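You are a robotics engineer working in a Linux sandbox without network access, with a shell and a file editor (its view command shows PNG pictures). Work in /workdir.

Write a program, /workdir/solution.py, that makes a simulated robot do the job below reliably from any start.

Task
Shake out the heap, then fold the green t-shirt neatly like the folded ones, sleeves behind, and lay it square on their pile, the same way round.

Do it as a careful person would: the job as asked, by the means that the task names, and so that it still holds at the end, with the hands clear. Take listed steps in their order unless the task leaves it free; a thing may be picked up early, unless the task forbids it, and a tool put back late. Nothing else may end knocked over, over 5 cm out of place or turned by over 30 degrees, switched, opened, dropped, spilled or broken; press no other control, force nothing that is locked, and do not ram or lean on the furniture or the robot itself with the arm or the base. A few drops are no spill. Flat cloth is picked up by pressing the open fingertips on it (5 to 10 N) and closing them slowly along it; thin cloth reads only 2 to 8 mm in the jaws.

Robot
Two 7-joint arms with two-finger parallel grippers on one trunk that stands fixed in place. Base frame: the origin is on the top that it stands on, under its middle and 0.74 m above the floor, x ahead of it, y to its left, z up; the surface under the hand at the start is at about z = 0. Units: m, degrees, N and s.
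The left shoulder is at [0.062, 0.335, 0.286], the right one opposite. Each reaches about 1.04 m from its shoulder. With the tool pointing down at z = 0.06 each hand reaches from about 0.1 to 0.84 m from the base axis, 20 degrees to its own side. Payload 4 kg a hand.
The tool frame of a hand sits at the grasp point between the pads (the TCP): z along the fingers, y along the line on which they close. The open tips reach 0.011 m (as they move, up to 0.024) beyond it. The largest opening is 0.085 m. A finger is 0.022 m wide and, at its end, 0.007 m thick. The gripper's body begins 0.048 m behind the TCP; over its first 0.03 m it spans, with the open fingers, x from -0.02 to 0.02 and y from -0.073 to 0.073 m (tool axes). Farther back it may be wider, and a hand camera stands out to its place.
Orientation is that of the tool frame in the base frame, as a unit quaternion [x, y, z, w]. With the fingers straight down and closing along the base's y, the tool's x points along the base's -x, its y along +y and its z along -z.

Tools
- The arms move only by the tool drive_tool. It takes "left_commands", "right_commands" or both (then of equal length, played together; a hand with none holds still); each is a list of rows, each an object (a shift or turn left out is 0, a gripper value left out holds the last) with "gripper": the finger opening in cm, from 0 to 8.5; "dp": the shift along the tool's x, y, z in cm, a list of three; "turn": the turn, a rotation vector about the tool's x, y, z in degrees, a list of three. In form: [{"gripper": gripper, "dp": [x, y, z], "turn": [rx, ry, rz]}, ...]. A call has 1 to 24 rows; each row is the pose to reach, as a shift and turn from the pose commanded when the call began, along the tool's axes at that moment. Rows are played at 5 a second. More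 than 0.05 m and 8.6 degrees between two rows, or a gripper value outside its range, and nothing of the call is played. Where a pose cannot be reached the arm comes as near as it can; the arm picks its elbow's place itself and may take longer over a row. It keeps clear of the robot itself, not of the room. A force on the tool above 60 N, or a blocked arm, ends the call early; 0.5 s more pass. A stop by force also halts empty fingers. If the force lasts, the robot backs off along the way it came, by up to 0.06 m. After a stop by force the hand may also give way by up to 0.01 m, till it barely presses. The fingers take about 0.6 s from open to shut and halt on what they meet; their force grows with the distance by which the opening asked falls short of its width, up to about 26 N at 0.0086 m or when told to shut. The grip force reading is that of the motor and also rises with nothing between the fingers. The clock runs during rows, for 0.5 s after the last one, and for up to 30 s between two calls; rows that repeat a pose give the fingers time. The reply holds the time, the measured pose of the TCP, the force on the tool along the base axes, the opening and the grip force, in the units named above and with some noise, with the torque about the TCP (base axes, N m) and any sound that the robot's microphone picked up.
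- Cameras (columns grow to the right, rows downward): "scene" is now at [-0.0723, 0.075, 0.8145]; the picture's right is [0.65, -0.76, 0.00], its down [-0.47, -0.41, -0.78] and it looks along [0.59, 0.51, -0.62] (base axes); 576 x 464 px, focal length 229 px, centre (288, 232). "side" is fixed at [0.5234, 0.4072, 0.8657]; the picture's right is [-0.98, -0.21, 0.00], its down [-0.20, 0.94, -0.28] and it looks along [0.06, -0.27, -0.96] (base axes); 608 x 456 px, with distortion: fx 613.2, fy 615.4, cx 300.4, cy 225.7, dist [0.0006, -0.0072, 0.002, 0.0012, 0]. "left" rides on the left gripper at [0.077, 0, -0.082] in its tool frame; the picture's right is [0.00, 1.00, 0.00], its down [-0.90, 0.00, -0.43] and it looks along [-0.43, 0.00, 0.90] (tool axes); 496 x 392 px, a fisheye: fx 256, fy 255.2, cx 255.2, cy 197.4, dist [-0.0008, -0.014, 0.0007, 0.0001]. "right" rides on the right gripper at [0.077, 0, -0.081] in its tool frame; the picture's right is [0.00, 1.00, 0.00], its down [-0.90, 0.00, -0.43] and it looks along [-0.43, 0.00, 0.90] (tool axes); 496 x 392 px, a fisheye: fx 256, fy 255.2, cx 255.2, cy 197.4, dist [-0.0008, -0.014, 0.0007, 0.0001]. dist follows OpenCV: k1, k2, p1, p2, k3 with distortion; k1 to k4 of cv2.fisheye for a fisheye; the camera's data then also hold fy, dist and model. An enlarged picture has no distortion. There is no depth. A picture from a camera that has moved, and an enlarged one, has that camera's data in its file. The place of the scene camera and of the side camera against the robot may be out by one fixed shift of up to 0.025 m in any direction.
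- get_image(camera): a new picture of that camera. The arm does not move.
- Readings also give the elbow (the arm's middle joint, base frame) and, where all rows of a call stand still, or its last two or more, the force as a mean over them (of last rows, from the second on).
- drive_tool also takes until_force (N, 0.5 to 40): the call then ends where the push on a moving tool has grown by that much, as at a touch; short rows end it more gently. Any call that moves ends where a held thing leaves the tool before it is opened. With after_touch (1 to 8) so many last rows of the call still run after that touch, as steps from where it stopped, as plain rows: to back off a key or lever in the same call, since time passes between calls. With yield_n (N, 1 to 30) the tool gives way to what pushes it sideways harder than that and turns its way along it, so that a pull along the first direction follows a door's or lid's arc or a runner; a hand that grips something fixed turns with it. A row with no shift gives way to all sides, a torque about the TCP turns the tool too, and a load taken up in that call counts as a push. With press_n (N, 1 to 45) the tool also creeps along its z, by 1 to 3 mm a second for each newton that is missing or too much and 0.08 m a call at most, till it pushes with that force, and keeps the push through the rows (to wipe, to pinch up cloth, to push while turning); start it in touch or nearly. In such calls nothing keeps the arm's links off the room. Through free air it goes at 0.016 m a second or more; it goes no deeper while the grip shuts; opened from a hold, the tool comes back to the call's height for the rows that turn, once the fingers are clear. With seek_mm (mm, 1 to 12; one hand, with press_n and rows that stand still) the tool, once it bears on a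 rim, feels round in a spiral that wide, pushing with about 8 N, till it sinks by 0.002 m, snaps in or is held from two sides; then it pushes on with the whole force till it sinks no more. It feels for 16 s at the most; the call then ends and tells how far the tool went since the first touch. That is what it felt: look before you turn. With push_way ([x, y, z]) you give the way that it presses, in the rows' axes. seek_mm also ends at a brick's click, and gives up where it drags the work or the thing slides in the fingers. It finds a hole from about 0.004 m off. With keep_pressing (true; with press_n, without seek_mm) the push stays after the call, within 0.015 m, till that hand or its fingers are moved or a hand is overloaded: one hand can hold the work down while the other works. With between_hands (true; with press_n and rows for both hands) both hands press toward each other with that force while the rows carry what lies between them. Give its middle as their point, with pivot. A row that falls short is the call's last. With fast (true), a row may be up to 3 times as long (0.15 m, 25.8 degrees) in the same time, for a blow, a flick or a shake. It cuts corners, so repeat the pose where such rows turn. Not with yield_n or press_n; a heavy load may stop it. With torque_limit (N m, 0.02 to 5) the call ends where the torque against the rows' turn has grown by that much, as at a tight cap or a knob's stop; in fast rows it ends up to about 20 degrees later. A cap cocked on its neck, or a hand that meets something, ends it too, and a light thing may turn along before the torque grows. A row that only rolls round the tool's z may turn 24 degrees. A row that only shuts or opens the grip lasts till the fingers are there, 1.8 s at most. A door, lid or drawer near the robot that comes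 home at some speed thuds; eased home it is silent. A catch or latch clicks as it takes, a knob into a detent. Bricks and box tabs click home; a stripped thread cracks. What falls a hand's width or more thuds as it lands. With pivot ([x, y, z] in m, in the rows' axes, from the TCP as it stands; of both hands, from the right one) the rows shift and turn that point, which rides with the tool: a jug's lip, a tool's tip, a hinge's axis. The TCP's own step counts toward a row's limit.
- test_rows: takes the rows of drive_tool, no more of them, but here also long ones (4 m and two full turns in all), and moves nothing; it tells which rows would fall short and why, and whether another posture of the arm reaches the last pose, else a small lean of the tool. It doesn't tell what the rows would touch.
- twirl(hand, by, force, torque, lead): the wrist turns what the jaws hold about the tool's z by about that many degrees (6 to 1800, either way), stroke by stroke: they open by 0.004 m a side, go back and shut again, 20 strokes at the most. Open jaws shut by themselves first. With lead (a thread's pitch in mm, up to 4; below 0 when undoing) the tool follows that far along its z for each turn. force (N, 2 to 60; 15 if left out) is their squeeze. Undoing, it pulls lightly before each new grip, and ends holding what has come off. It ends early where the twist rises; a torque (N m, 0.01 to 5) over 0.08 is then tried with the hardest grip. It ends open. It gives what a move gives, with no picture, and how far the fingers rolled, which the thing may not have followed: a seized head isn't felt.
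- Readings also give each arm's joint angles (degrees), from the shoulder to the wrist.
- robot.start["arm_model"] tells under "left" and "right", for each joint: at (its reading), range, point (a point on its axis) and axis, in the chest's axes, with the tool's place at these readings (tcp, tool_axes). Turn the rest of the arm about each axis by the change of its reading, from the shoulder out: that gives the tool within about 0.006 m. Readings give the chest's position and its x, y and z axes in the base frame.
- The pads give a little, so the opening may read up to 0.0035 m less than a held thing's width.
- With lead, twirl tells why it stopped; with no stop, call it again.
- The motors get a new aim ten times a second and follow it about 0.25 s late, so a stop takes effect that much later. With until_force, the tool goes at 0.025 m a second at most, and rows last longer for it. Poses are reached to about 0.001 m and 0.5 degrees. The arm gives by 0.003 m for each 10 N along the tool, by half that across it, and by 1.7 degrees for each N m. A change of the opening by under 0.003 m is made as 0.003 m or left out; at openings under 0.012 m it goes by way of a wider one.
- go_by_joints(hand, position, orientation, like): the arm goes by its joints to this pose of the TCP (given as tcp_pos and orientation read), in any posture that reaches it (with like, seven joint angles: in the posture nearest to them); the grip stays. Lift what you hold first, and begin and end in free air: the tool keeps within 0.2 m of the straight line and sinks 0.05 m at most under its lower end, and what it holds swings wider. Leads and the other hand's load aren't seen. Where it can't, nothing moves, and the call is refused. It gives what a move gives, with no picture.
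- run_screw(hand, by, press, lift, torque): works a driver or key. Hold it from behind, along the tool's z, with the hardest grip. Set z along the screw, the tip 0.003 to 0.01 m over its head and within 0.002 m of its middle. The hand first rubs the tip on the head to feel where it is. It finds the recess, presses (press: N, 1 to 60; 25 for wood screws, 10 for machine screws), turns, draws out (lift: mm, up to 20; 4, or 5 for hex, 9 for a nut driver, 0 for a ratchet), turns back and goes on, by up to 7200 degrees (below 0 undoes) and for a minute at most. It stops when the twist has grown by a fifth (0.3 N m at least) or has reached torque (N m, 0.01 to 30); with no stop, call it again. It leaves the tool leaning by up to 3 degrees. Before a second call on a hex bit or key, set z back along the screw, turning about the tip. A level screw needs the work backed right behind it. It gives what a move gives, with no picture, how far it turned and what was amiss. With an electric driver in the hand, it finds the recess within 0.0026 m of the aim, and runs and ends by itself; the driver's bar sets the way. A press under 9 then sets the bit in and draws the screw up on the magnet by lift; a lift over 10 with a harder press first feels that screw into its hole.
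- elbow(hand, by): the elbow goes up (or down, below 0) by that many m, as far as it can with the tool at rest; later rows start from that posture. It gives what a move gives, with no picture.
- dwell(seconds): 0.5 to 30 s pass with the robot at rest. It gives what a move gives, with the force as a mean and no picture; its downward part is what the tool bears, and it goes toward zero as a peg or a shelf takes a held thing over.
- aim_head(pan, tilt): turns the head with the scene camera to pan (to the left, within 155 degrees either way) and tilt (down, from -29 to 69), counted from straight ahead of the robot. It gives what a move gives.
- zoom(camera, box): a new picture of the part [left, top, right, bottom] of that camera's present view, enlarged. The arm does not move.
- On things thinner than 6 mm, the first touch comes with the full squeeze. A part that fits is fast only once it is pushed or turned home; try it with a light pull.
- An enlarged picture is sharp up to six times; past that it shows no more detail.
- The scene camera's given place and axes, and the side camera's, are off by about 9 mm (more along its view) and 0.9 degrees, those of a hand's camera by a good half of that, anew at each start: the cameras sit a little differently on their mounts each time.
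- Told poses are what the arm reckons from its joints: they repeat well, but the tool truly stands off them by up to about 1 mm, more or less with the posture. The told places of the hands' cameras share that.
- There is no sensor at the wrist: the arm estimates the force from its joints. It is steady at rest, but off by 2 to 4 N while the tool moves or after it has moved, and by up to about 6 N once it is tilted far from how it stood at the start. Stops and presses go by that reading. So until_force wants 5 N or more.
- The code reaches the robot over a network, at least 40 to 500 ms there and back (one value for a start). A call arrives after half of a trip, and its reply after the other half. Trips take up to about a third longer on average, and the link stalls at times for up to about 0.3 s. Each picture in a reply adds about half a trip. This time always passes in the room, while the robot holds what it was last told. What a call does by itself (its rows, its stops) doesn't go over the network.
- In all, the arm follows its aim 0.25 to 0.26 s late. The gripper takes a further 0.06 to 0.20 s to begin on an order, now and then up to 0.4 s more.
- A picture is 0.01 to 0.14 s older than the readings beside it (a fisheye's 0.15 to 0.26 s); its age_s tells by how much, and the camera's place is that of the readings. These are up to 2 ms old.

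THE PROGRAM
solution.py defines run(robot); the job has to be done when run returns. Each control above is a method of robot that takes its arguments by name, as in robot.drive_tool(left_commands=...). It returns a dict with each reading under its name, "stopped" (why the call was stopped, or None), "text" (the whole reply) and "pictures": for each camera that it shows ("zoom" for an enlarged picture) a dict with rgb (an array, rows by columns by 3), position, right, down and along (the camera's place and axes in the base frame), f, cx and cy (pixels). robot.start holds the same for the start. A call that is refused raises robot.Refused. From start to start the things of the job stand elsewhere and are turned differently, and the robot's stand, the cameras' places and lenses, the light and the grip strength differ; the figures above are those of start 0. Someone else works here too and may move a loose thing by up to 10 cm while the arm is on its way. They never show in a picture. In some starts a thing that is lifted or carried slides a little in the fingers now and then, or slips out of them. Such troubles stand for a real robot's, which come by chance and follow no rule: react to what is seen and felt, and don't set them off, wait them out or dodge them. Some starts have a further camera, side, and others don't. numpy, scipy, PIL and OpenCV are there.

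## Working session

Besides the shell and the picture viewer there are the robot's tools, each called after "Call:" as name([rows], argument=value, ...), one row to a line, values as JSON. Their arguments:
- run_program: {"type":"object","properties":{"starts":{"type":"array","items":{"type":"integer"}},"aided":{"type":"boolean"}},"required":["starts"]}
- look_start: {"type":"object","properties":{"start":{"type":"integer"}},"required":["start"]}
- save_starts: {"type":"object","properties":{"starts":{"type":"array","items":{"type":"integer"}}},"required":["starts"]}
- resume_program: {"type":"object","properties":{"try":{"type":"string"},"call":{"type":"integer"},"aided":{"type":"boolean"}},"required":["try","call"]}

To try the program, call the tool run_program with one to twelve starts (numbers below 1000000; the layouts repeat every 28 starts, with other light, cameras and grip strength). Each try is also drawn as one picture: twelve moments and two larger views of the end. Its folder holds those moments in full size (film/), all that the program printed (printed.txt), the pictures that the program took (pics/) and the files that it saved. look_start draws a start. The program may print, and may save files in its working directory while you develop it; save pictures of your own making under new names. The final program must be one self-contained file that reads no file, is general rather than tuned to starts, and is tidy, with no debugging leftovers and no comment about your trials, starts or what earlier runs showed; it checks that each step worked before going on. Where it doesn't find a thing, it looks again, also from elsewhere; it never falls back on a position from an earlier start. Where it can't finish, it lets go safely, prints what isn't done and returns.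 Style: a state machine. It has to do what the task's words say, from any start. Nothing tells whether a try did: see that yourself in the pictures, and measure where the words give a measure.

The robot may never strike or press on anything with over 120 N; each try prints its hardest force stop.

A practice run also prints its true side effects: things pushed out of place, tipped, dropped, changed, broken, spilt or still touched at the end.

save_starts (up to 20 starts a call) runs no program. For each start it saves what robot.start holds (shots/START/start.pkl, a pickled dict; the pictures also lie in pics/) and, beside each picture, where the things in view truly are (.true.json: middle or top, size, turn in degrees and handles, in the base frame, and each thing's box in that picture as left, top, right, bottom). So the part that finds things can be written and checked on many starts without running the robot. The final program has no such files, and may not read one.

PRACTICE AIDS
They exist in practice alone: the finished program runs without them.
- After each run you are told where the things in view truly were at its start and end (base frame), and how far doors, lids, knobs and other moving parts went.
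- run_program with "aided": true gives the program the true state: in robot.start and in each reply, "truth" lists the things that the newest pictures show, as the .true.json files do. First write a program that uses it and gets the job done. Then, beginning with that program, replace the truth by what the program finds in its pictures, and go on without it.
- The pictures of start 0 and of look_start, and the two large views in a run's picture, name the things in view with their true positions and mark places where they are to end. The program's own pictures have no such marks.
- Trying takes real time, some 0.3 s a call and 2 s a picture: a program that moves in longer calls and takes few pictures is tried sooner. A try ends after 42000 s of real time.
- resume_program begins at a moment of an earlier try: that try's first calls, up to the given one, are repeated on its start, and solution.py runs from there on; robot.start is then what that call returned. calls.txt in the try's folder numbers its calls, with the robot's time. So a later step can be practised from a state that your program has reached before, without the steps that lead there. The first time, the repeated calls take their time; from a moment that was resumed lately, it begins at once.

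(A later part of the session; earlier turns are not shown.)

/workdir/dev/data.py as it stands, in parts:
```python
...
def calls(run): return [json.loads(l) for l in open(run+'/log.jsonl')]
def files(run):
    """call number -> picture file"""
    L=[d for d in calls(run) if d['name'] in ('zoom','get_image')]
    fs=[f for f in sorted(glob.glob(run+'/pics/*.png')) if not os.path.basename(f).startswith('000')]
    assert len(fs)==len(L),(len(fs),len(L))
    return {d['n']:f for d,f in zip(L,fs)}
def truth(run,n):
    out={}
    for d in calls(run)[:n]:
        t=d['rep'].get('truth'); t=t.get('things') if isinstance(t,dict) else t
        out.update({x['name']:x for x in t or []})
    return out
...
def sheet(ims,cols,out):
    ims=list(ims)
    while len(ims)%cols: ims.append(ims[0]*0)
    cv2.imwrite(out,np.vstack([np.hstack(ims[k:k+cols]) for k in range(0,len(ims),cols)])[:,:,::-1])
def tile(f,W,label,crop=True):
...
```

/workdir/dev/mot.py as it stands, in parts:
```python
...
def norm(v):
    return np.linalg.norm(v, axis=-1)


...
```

View /workdir/view/a.jpg

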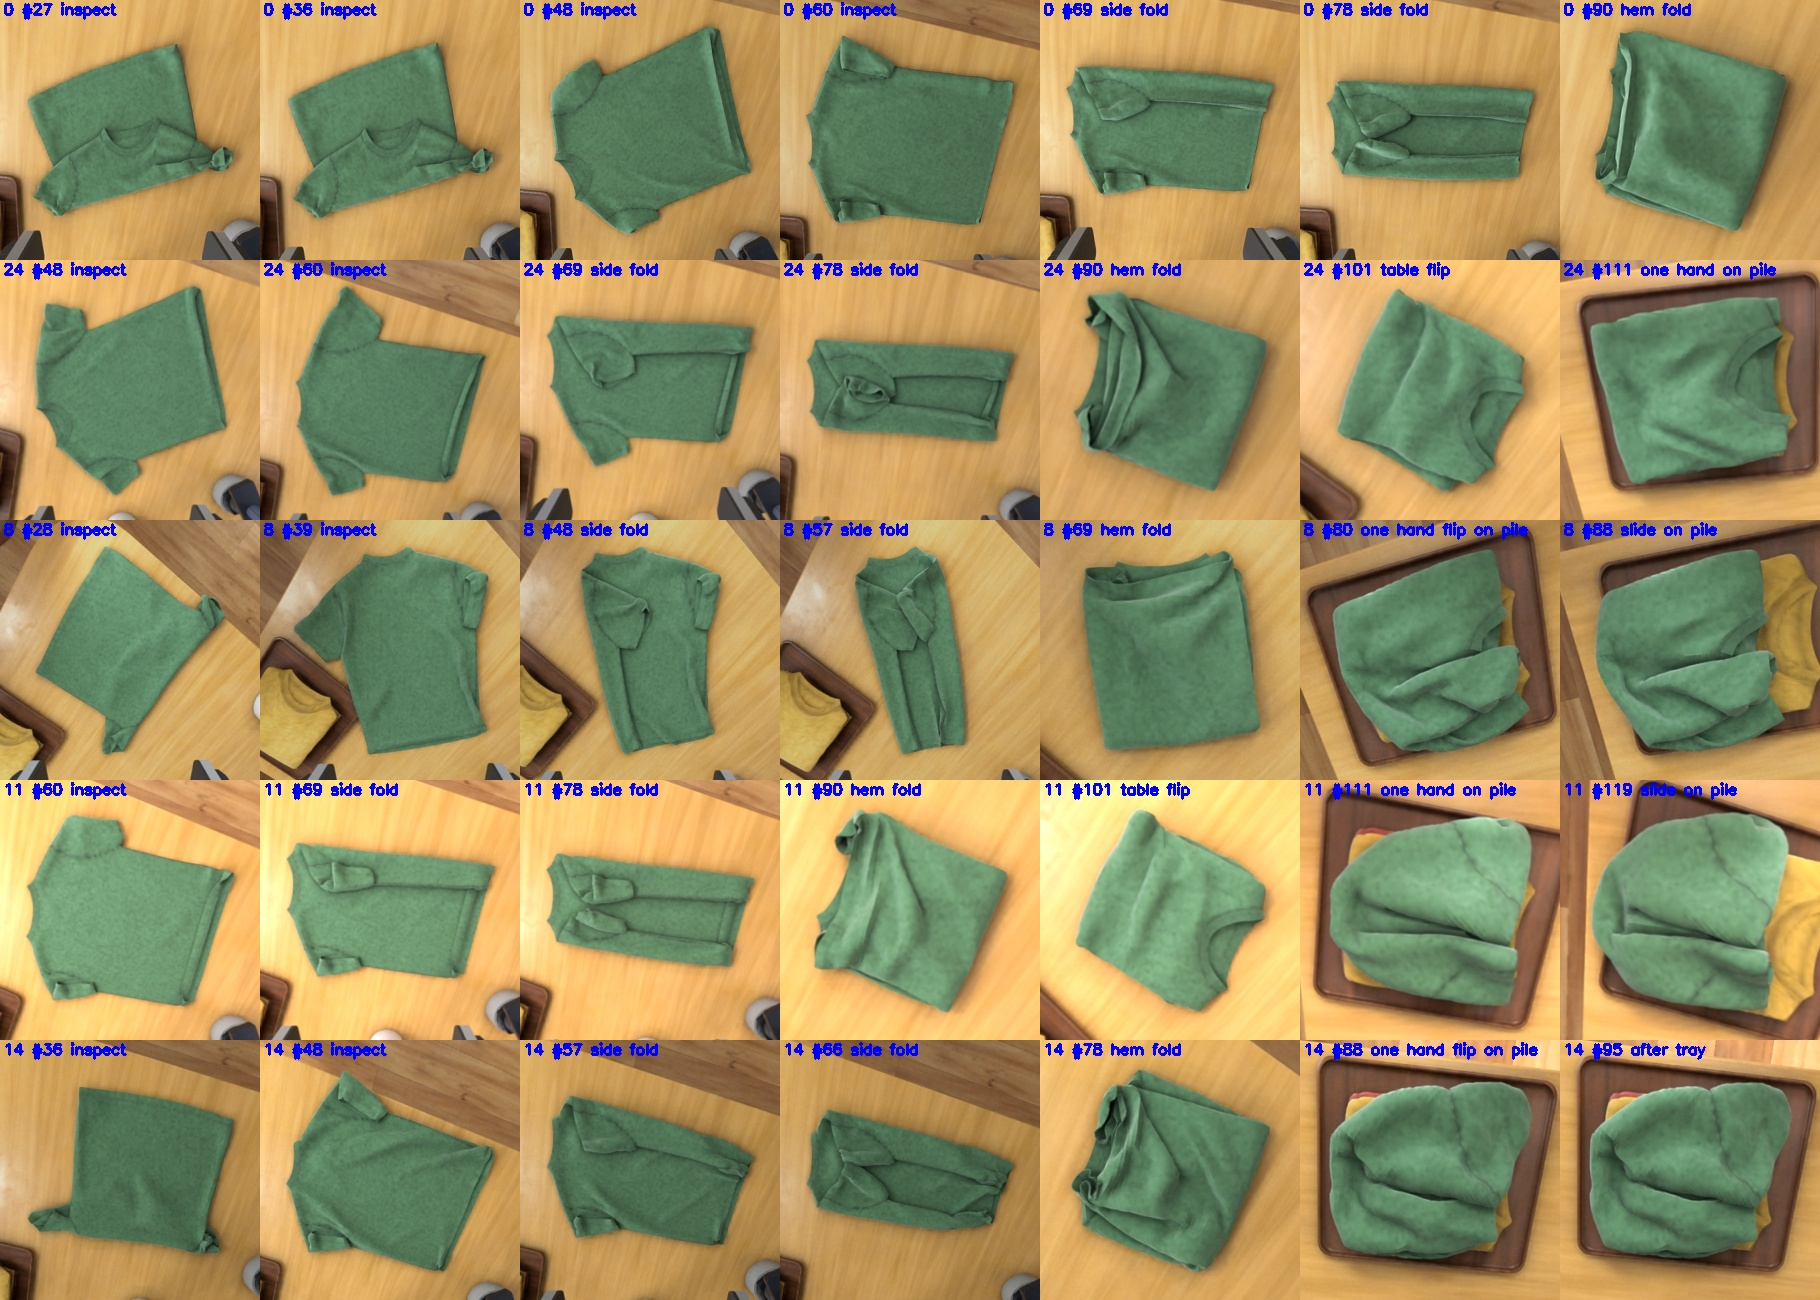

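View /workdir/start0/pics/000_scene.png

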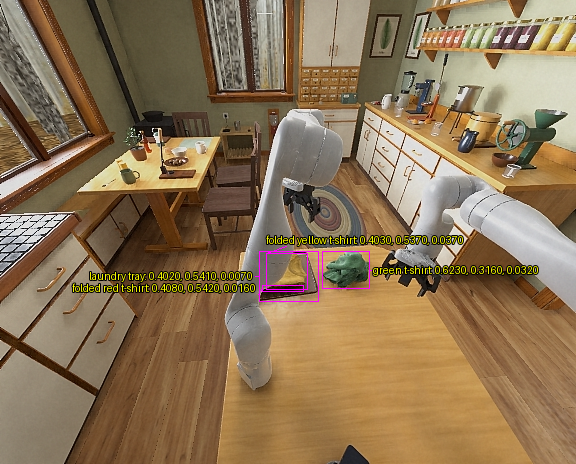

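```bash
cd /workdir; python3 - <<'E'
import sys; sys.path.insert(0,'dev')
from data import *
ims=[]
for s,ns in ((24,(90,None,101)),(11,(90,None,101))):
    run=f'runs/011_start{s}'; F=files(run); C=calls(run)
    for n in ns:
        if n is None:
            n=[c['n'] for c in C if c['name']=='get_image' and c['kw']['camera']=='scene' and c['n']>90][0]
        ims.append(tile(F[n],520,f'{s} #{n}'))
        g=truth(run,n)['green t-shirt']; print(s,n,{k:g[k] for k in g if k not in('box','name')})
sheet(ims,3,'view/a.jpg')
E
grep -E "PACK|aimed|CARRY|centred|shift" runs/011_start24/debug.txt runs/011_start11/debug.txt | cut -c1-220
```

```text
24 90 {'centre': [0.458, 0.171, 0.014], 'corners': [[0.331, 0.158, 0.02], [0.484, 0.047, 0.022], [0.595, 0.223, 0.023], [0.452, 0.297, 0.003]], 'top_z': 0.055, 'own_corners': [[0.577, 0.239, 0.011], [0.482, 0.27, 0.025], [0.475, 0.179, 0.029], [0.43, 0.195, 0.013]], 'lies_open': 0.26, 'neck': [0.519, 0.253, 0.002]}
24 95 {'centre': [0.42, 0.12, 0.19], 'corners': [[0.339, 0.174, 0.278], [0.491, 0.056, 0.246], [0.517, 0.103, 0.082], [0.364, 0.211, 0.089]], 'top_z': 0.287, 'own_corners': [[0.471, 0.094, 0.075], [0.392, 0.171, 0.093], [0.435, 0.125, 0.164], [0.385, 0.131, 0.179]], 'lies_open': 0.09, 'neck': [0.417, 0.109, 0.076]}
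24 101 {'centre': [0.56, 0.291, 0.014], 'corners': [[0.428, 0.283, 0.003], [0.583, 0.159, 0.012], [0.675, 0.299, 0.027], [0.534, 0.412, 0.027]], 'top_z': 0.044, 'own_corners': [[0.546, 0.177, 0.008], [0.465, 0.256, 0.004], [0.547, 0.265, 0.005], [0.52, 0.296, 0.019]], 'lies_open': 0.26, 'neck': [0.501, 0.195, 0.006]}
11 90 {'centre': [0.437, 0.215, 0.014], 'corners': [[0.308, 0.198, 0.018], [0.462, 0.089, 0.016], [0.567, 0.252, 0.021], [0.415, 0.353, 0.021]], 'top_z': 0.045, 'own_corners': [[0.54, 0.283, 0.023], [0.447, 0.337, 0.022], [0.439, 0.245, 0.014], [0.484, 0.202, 0.012]], 'lies_open': 0.27, 'neck': [0.504, 0.29, 0.002]}
11 95 {'centre': [0.398, 0.16, 0.182], 'corners': [[0.319, 0.204, 0.221], [0.459, 0.096, 0.095], [0.486, 0.126, 0.096], [0.349, 0.245, 0.089]], 'top_z': 0.285, 'own_corners': [[0.449, 0.118, 0.063], [0.361, 0.204, 0.078], [0.383, 0.159, 0.142], [0.435, 0.132, 0.154]], 'lies_open': 0.09, 'neck': [0.393, 0.138, 0.07]}
11 101 {'centre': [0.535, 0.331, 0.014], 'corners': [[0.4, 0.294, 0.014], [0.562, 0.202, 0.022], [0.653, 0.349, 0.028], [0.508, 0.453, 0.03]], 'top_z': 0.041, 'own_corners': [[0.531, 0.207, 0.01], [0.434, 0.307, 0.003], [0.503, 0.3, 0.017], [0.56, 0.283, 0.009]], 'lies_open': 0.28, 'neck': [0.482, 0.238, 0.002]}
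runs/011_start24/debug.txt:shift [ 0.018 -0.002] 0.216 edges [[-0.153 -0.158 -0.159 -0.159 -0.16  -0.214 -0.24  -0.189]
runs/011_start24/debug.txt:shift [-0.015 -0.004] 0.034 edges [[-0.094 -0.093 -0.091 -0.09  -0.089 -0.09  -0.091 -0.091]
runs/011_start24/debug.txt:centred widths [0.19  0.191 0.188 0.185 0.184 0.185 0.183] -0.003 0.003
runs/011_start24/debug.txt:centred widths [0.193 0.191 0.188 0.185 0.184 0.181 0.18 ] 0.021 -0.001
runs/011_start24/debug.txt:PACK hem fold [0.405 0.099] 52.071 top [0.188 0.204 0.192 0.216 0.217] in pile [0.364 0.342] 97.534
runs/011_start24/debug.txt:CARRY table flip -1 0.056
runs/011_start24/debug.txt:centred widths [0.184 0.185 0.188 0.192 0.195 0.198 0.199] -0.034 -0.001
runs/011_start24/debug.txt:PACK table flip [0.618 0.367] 233.994 top [0.191 0.203 0.202 0.208 0.188] in pile [0.025 0.3  ] -80.543
runs/011_start24/debug.txt:aimed [0.59  0.336] 232.071 got [-0.003 -0.042] 1.923
runs/011_start24/debug.txt:centred widths [0.185 0.187 0.187 0.185 0.183 0.187 0.182] -0.031 0.0
runs/011_start24/debug.txt:PACK one hand on pile [0.342 0.687] 316.293 top [0.212 0.212 0.199 0.212 0.207] in pile [-0.003 -0.122] 1.757
runs/011_start24/debug.txt:aimed [0.353 0.672] 314.536 got [-0.003 -0.019] 1.757
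runs/011_start11/debug.txt:shift [0.013 0.003] -0.585 edges [[-0.154 -0.159 -0.159 -0.159 -0.158 -0.17  -0.189 -0.182]
runs/011_start11/debug.txt:shift [-0.018 -0.   ] -1.025 edges [[-0.088 -0.094 -0.096 -0.097 -0.098 -0.096 -0.097 -0.094]
runs/011_start11/debug.txt:centred widths [0.195 0.197 0.196 0.193 0.188 0.186 0.18 ] -0.032 0.006
runs/011_start11/debug.txt:centred widths [0.187 0.187 0.186 0.185 0.183 0.184 0.187] -0.003 0.001
runs/011_start11/debug.txt:PACK hem fold [0.382 0.144] 52.82 top [0.195 0.2   0.189 0.21  0.201] in pile [0.287 0.4  ] 103.489
runs/011_start11/debug.txt:CARRY table flip -1 0.04
runs/011_start11/debug.txt:centred widths [0.178 0.18  0.185 0.189 0.194 0.197 0.197] -0.075 -0.001
runs/011_start11/debug.txt:PACK table flip [0.587 0.415] 237.113 top [0.197 0.205 0.201 0.21  0.2  ] in pile [-0.043  0.319] -72.217
runs/011_start11/debug.txt:aimed [0.564 0.383] 232.82 got [ 0.001 -0.039] 4.294
runs/011_start11/debug.txt:centred widths [0.142 0.164 0.174 0.182 0.19  0.195 0.195] -0.081 -0.001
runs/011_start11/debug.txt:PACK one hand on pile [0.278 0.727] 313.97 top [0.21  0.214 0.206 0.211 0.209] in pile [-0.002 -0.118] 4.639
runs/011_start11/debug.txt:aimed [0.286 0.714] 309.33 got [-0.002 -0.015] 4.639
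runs/011_start11/debug.txt:centred widths [0.144 0.171 0.181 0.189 0.194 0.197 0.194] -0.078 -0.002
runs/011_start11/debug.txt:PACK slide on pile [0.245 0.75 ] 318.456 top [0.192 0.192 0.183 0.196 0.193] in pile [ 0.009 -0.157] 9.126
runs/011_start11/debug.txt:aimed [0.25  0.742] 313.97 got [-0.001 -0.009] 4.487
```

View /workdir/view/a.jpg

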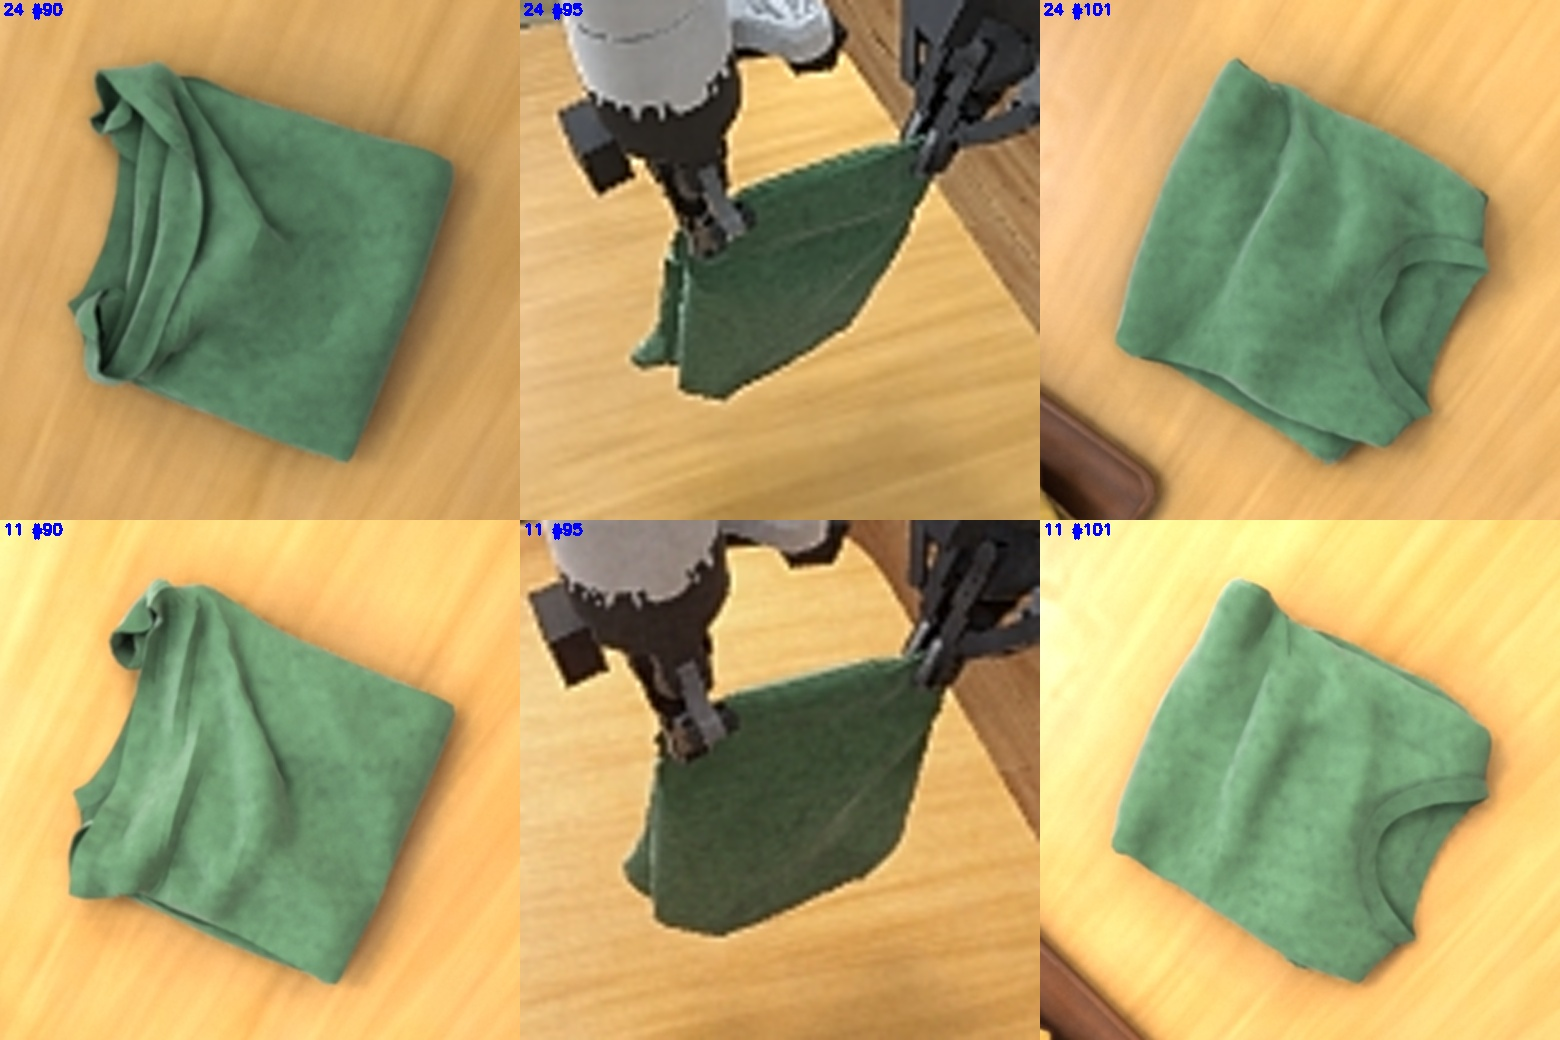

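View /workdir/view/m_scene0.jpg

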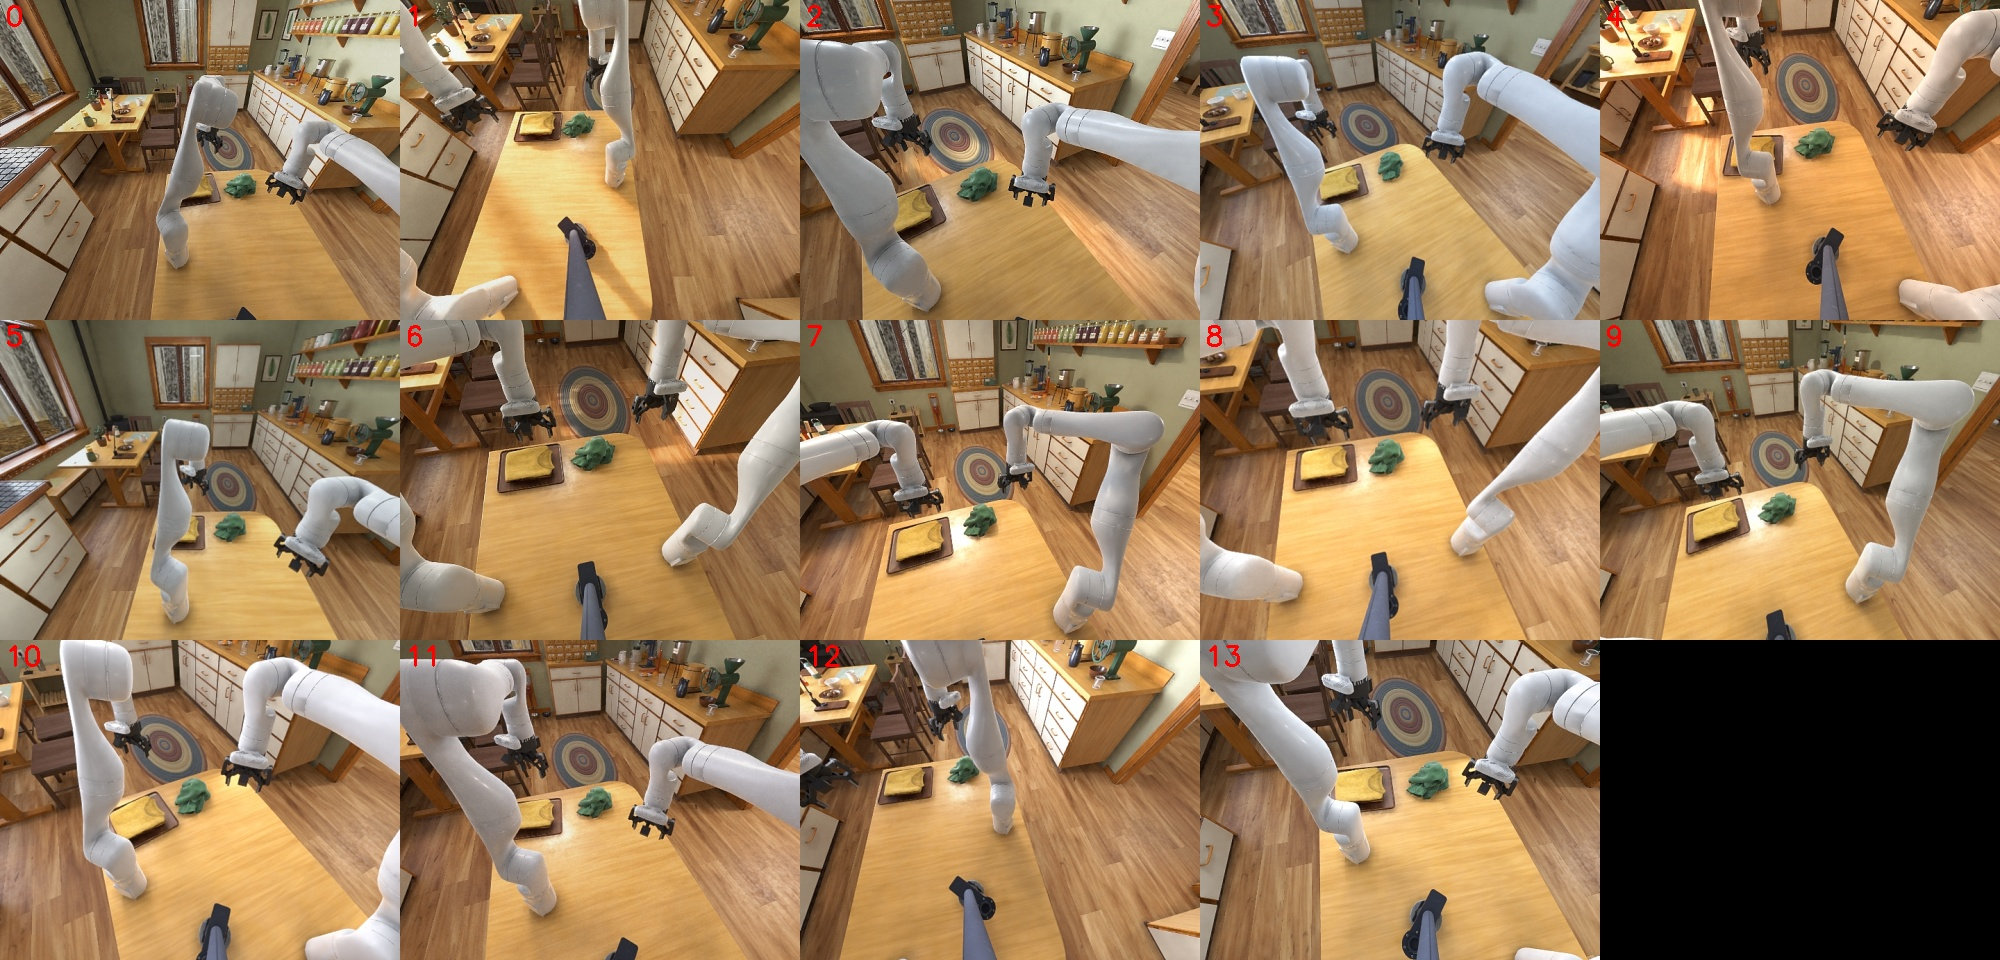

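```bash
cd /workdir; python3 - <<'E'
import pickle, numpy as np
np.set_printoptions(precision=2,suppress=True,linewidth=200)
L=pickle.load(open('dev/layouts.pkl','rb'))
for i in range(28):
    s=pickle.load(open(f'shots/{i}/start.pkl','rb')); l=L[i]; p=s['pictures']['scene']
    print(i,'tray',np.round(l['tray'][1],2),l['tray'][2],'green',np.round(l['green'],2),'head',s['head pan, tilt'],'f',round(p['f']),p['rgb'].shape[:2],p.get('model'),np.round(p.get('dist',[0])[:1],3),'L',np.round(s['left_tcp_pos'],2),'R',np.round(s['right_tcp_pos'],2),'side' in s['pictures'], s['pictures']['left'].get('model'), round(s['pictures']['left']['f']))
E
```

```text
0 tray [0.4  0.54] -40.0 green [0.61 0.33] head [40.5, 38.6] f 229 (464, 576) None [0] L [0.46 0.48 0.34] R [0.45 0.09 0.27] True fisheye 256
1 tray [ 0.68 -0.27] 222 green [ 0.48 -0.46] head [-46.9, 60.9] f 216 (464, 576) None [0] L [ 0.46 -0.03  0.37] R [ 0.44 -0.61  0.27] True fisheye 256
2 tray [0.3  0.59] -41.0 green [0.55 0.33] head [18.1, 44.3] f 279 (464, 576) None [0] L [0.39 0.49 0.34] R [0.37 0.06 0.24] True fisheye 256
3 tray [0.33 0.54] -52.0 green [0.56 0.29] head [17.3, 47.1] f 223 (464, 576) None [0] L [0.44 0.61 0.29] R [0.38 0.01 0.37] True fisheye 256
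4 tray [0.18 0.54] -54.0 green [0.42 0.3 ] head [35.0, 60.3] f 247 (464, 576) None [0] L [0.41 0.63 0.34] R [0.38 0.   0.32] True fisheye 256
5 tray [0.32 0.62] -46.0 green [0.54 0.4 ] head [44.3, 34.4] f 229 (464, 576) None [0] L [0.42 0.57 0.3 ] R [0.37 0.06 0.28] True fisheye 256
6 tray [0.58 0.18] 269.0 green [ 0.59 -0.13] head [-12.5, 56.7] f 289 (464, 576) None [0] L [0.45 0.09 0.31] R [ 0.45 -0.31  0.32] True fisheye 256
7 tray [0.55 0.2 ] -88.0 green [ 0.59 -0.12] head [-17.1, 39.9] f 253 (464, 576) None [0] L [0.45 0.1  0.32] R [ 0.47 -0.27  0.31] True fisheye 256
8 tray [0.57 0.19] 268.0 green [ 0.55 -0.12] head [-12.9, 56.1] f 280 (464, 576) None [0] L [0.37 0.07 0.37] R [ 0.36 -0.28  0.36] True fisheye 256
9 tray [0.56 0.21] -84.0 green [ 0.54 -0.12] head [-18.4, 44.3] f 242 (464, 576) None [0] L [0.45 0.08 0.3 ] R [ 0.47 -0.27  0.34] True fisheye 256
10 tray [0.32 0.46] -38.0 green [0.54 0.27] head [19.1, 49.7] f 297 (464, 576) None [0] L [0.48 0.49 0.27] R [0.37 0.04 0.34] True fisheye 256
11 tray [0.35 0.64] -53.0 green [0.59 0.41] head [27.4, 45.6] f 281 (464, 576) None [0] L [0.34 0.53 0.36] R [0.37 0.07 0.24] True fisheye 256
12 tray [ 0.68 -0.27] 222 green [ 0.47 -0.52] head [-56.0, 58.0] f 228 (464, 576) None [0] L [ 0.46 -0.02  0.37] R [ 0.41 -0.45  0.35] True fisheye 256
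13 tray [0.3  0.51] -50.0 green [0.5  0.27] head [33.2, 56.6] f 299 (464, 576) None [0] L [0.34 0.47 0.36] R [0.37 0.04 0.27] True fisheye 256
14 tray [0.33 0.65] -45.0 green [0.54 0.43] head [28.0, 36.2] f 226 (464, 576) None [0] L [0.38 0.51 0.35] R [0.38 0.01 0.28] True fisheye 256
15 tray [0.23 0.6 ] -45.0 green [0.46 0.32] head [36.5, 53.8] f 219 (464, 576) None [0] L [0.43 0.55 0.27] R [0.38 0.02 0.32] True fisheye 256
16 tray [ 0.61 -0.19] 229.0 green [ 0.41 -0.44] head [-34.4, 53.5] f 220 (464, 576) None [0] L [ 0.45 -0.06  0.37] R [ 0.41 -0.47  0.32] True fisheye 256
17 tray [0.24 0.6 ] -42.0 green [0.51 0.39] head [32.8, 57.4] f 217 (464, 576) None [0] L [0.46 0.6  0.28] R [0.38 0.02 0.33] True fisheye 256
18 tray [0.55 0.18] -86.0 green [ 0.58 -0.1 ] head [-8.8, 48.5] f 217 (464, 576) None [0] L [0.37 0.08 0.34] R [ 0.38 -0.27  0.36] True fisheye 256
19 tray [0.35 0.59] -44.0 green [0.58 0.33] head [14.2, 48.8] f 284 (464, 576) None [0] L [0.46 0.54 0.29] R [0.37 0.03 0.29] True fisheye 256
20 tray [0.27 0.54] -46.0 green [0.48 0.32] head [24.3, 50.5] f 271 (464, 576) None [0] L [0.33 0.51 0.37] R [0.37 0.05 0.32] True fisheye 256
21 tray [0.57 0.18] -85.0 green [ 0.55 -0.17] head [-27.0, 47.5] f 233 (464, 576) None [0] L [0.36 0.09 0.34] R [ 0.52 -0.37  0.29] True fisheye 256
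22 tray [0.19 0.53] -39.0 green [0.47 0.3 ] head [21.4, 52.2] f 226 (464, 576) None [0] L [0.42 0.59 0.32] R [0.37 0.06 0.31] True fisheye 256
23 tray [0.27 0.52] -43.0 green [0.54 0.29] head [21.7, 49.2] f 236 (464, 576) None [0] L [0.38 0.53 0.31] R [0.38 0.02 0.3 ] True fisheye 256
24 tray [0.42 0.6 ] -48.0 green [0.63 0.42] head [42.2, 40.4] f 238 (464, 576) None [0] L [0.43 0.55 0.32] R [0.37 0.05 0.33] True fisheye 256
25 tray [0.6  0.21] -86.0 green [ 0.65 -0.16] head [-2.5, 36.9] f 271 (464, 576) None [0] L [0.54 0.09 0.27] R [ 0.48 -0.34  0.3 ] True fisheye 256
26 tray [0.28 0.56] -39.0 green [0.57 0.34] head [28.3, 47.0] f 271 (464, 576) None [0] L [0.44 0.46 0.28] R [0.37 0.04 0.32] True fisheye 256
27 tray [ 0.64 -0.24] 221.0 green [ 0.43 -0.46] head [-48.4, 39.6] f 295 (464, 576) None [0] L [ 0.45 -0.08  0.33] R [ 0.41 -0.57  0.34] True fisheye 256
```

```bash
cd /workdir; python3 - <<'E'
import sys; sys.path.insert(0,'dev')
from data import *
for run in sorted(glob.glob('runs/*')):
    if not os.path.exists(run+'/log.jsonl'): continue
    last={}; closed=False
    for c in calls(run):
        r=c['rep']; t=r.get('truth'); t=t.get('things') if isinstance(t,dict) else t
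        if min(r.get('left_grip_width',1),r.get('right_grip_width',1))<0.02: closed=True
        for x in t or []:
            if x['name'] in ('laundry tray','folded yellow t-shirt') or (x['name']=='green t-shirt' and not closed):
                p=np.array(x['centre'][:2])
                if x['name'] in last and np.linalg.norm(p-last[x['name']][0])>0.008:
                    print(run,x['name'],'calls',last[x['name']][1],c['n'],(p-last[x['name']][0]).round(3),'clock',r.get('clock'))
                last[x['name']]=(p,c['n'])
        s=r.get('stopped')
        if s and 'short' not in s: print('   ',run,c['n'],s[:110])
E
```

```text
    runs/005_start7 12 stopped in row 1 (right hand): the held thing left the tool; the commanded pose is now the measured one
    runs/005_start9 14 stopped in row 1 (right hand): the held thing left the tool; the commanded pose is now the measured one
    runs/006_start0 29 stopped in row 7 (right hand): the force on the tool changed by as much as was asked; the commanded pose now l
    runs/006_start14 29 stopped in row 7 (right hand): the force on the tool changed by as much as was asked; the commanded pose now l
runs/006_start14 folded yellow t-shirt calls 41 42 [-0.009  0.001] clock 110.3
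runs/006_start14 laundry tray calls 41 42 [-0.009  0.001] clock 110.3
    runs/006_start16 23 stopped in row 3 (right hand): the force on the tool changed by as much as was asked; the commanded pose now l
runs/006_start16 folded yellow t-shirt calls 31 32 [-0.021 -0.004] clock 72.1
runs/006_start16 laundry tray calls 31 32 [-0.02  -0.005] clock 72.1
runs/006_start16 laundry tray calls 32 35 [0.04  0.041] clock 80.1
runs/006_start16 folded yellow t-shirt calls 32 35 [0.061 0.039] clock 80.1
    runs/006_start2 29 stopped in row 6 (left hand): the force on the tool changed by as much as was asked; the commanded pose now li
runs/006_start2 folded yellow t-shirt calls 41 42 [-0.008  0.   ] clock 102.8
    runs/006_start24 29 stopped in row 7 (right hand): the force on the tool changed by as much as was asked; the commanded pose now l
    runs/006_start27 29 stopped in row 7 (right hand): the force on the tool changed by as much as was asked; the commanded pose now l
    runs/006_start6 23 stopped in row 7 (left hand): the force on the tool changed by as much as was asked; the commanded pose now li
    runs/006_start7 23 stopped in row 7 (right hand): the force on the tool changed by as much as was asked; the commanded pose now l
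runs/006_start7 folded yellow t-shirt calls 35 36 [-0.006  0.017] clock 85.2
runs/006_start7 laundry tray calls 35 36 [-0.006  0.017] clock 85.2
    runs/006_start8 23 stopped in row 7 (left hand): the force on the tool changed by as much as was asked; the commanded pose now li
    runs/006_start9 23 stopped in row 7 (left hand): the force on the tool changed by as much as was asked; the commanded pose now li
    runs/011_start0 20 stopped in row 8 (left hand): the force on the tool changed by as much as was asked; the commanded pose now li
runs/011_start1 folded yellow t-shirt calls 9 10 [-0.013 -0.01 ] clock 33.4
runs/011_start1 laundry tray calls 9 10 [-0.014 -0.011] clock 33.4
runs/011_start1 folded yellow t-shirt calls 10 11 [-0.024  0.042] clock 36.6
runs/011_start1 laundry tray calls 10 11 [-0.03   0.032] clock 36.6
runs/011_start1 folded yellow t-shirt calls 77 81 [ 0.003 -0.014] clock 190.0
    runs/011_start11 20 stopped in row 8 (left hand): the force on the tool changed by as much as was asked; the commanded pose now li
    runs/011_start14 20 stopped in row 9 (left hand): the force on the tool changed by as much as was asked; the commanded pose now li
runs/011_start14 folded yellow t-shirt calls 90 91 [ 0.052 -0.194] clock 225.2
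runs/011_start14 laundry tray calls 90 91 [ 0.052 -0.194] clock 225.2
runs/011_start14 folded yellow t-shirt calls 92 93 [-0.054  0.193] clock 231.4
runs/011_start14 laundry tray calls 92 93 [-0.054  0.194] clock 231.4
    runs/011_start19 20 stopped in row 9 (left hand): the force on the tool changed by as much as was asked; the commanded pose now li
    runs/011_start2 12 stopped in row 8 (left hand): the force on the tool changed by as much as was asked; the commanded pose now li
runs/011_start2 folded yellow t-shirt calls 49 50 [ 0.013 -0.016] clock 130.1
runs/011_start2 laundry tray calls 49 50 [ 0.012 -0.015] clock 130.1
    runs/011_start24 20 stopped in row 8 (right hand): the force on the tool changed by as much as was asked; the commanded pose now l
    runs/011_start27 12 stopped in row 9 (right hand): the force on the tool changed by as much as was asked; the commanded pose now l
runs/011_start27 folded yellow t-shirt calls 68 71 [0.023 0.   ] clock 190.0
    runs/011_start27 71 stopped in row 19 (right hand): the force on the tool passed its limit at 108 N (the readings are from after t
runs/011_start27 laundry tray calls 76 77 [-0.01   0.006] clock 207.8
runs/011_start27 folded yellow t-shirt calls 76 77 [-0.009  0.005] clock 207.8
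runs/011_start27 laundry tray calls 80 81 [-0.01  -0.002] clock 223.8
runs/011_start27 folded yellow t-shirt calls 80 81 [-0.009 -0.001] clock 223.8
    runs/011_start7 12 stopped in row 8 (right hand): the force on the tool changed by as much as was asked; the commanded pose now l
    runs/011_start8 12 stopped in row 9 (right hand): the force on the tool changed by as much as was asked; the commanded pose now l
    runs/011_start9 12 stopped in row 9 (left hand): the force on the tool changed by as much as was asked; the commanded pose now li
```

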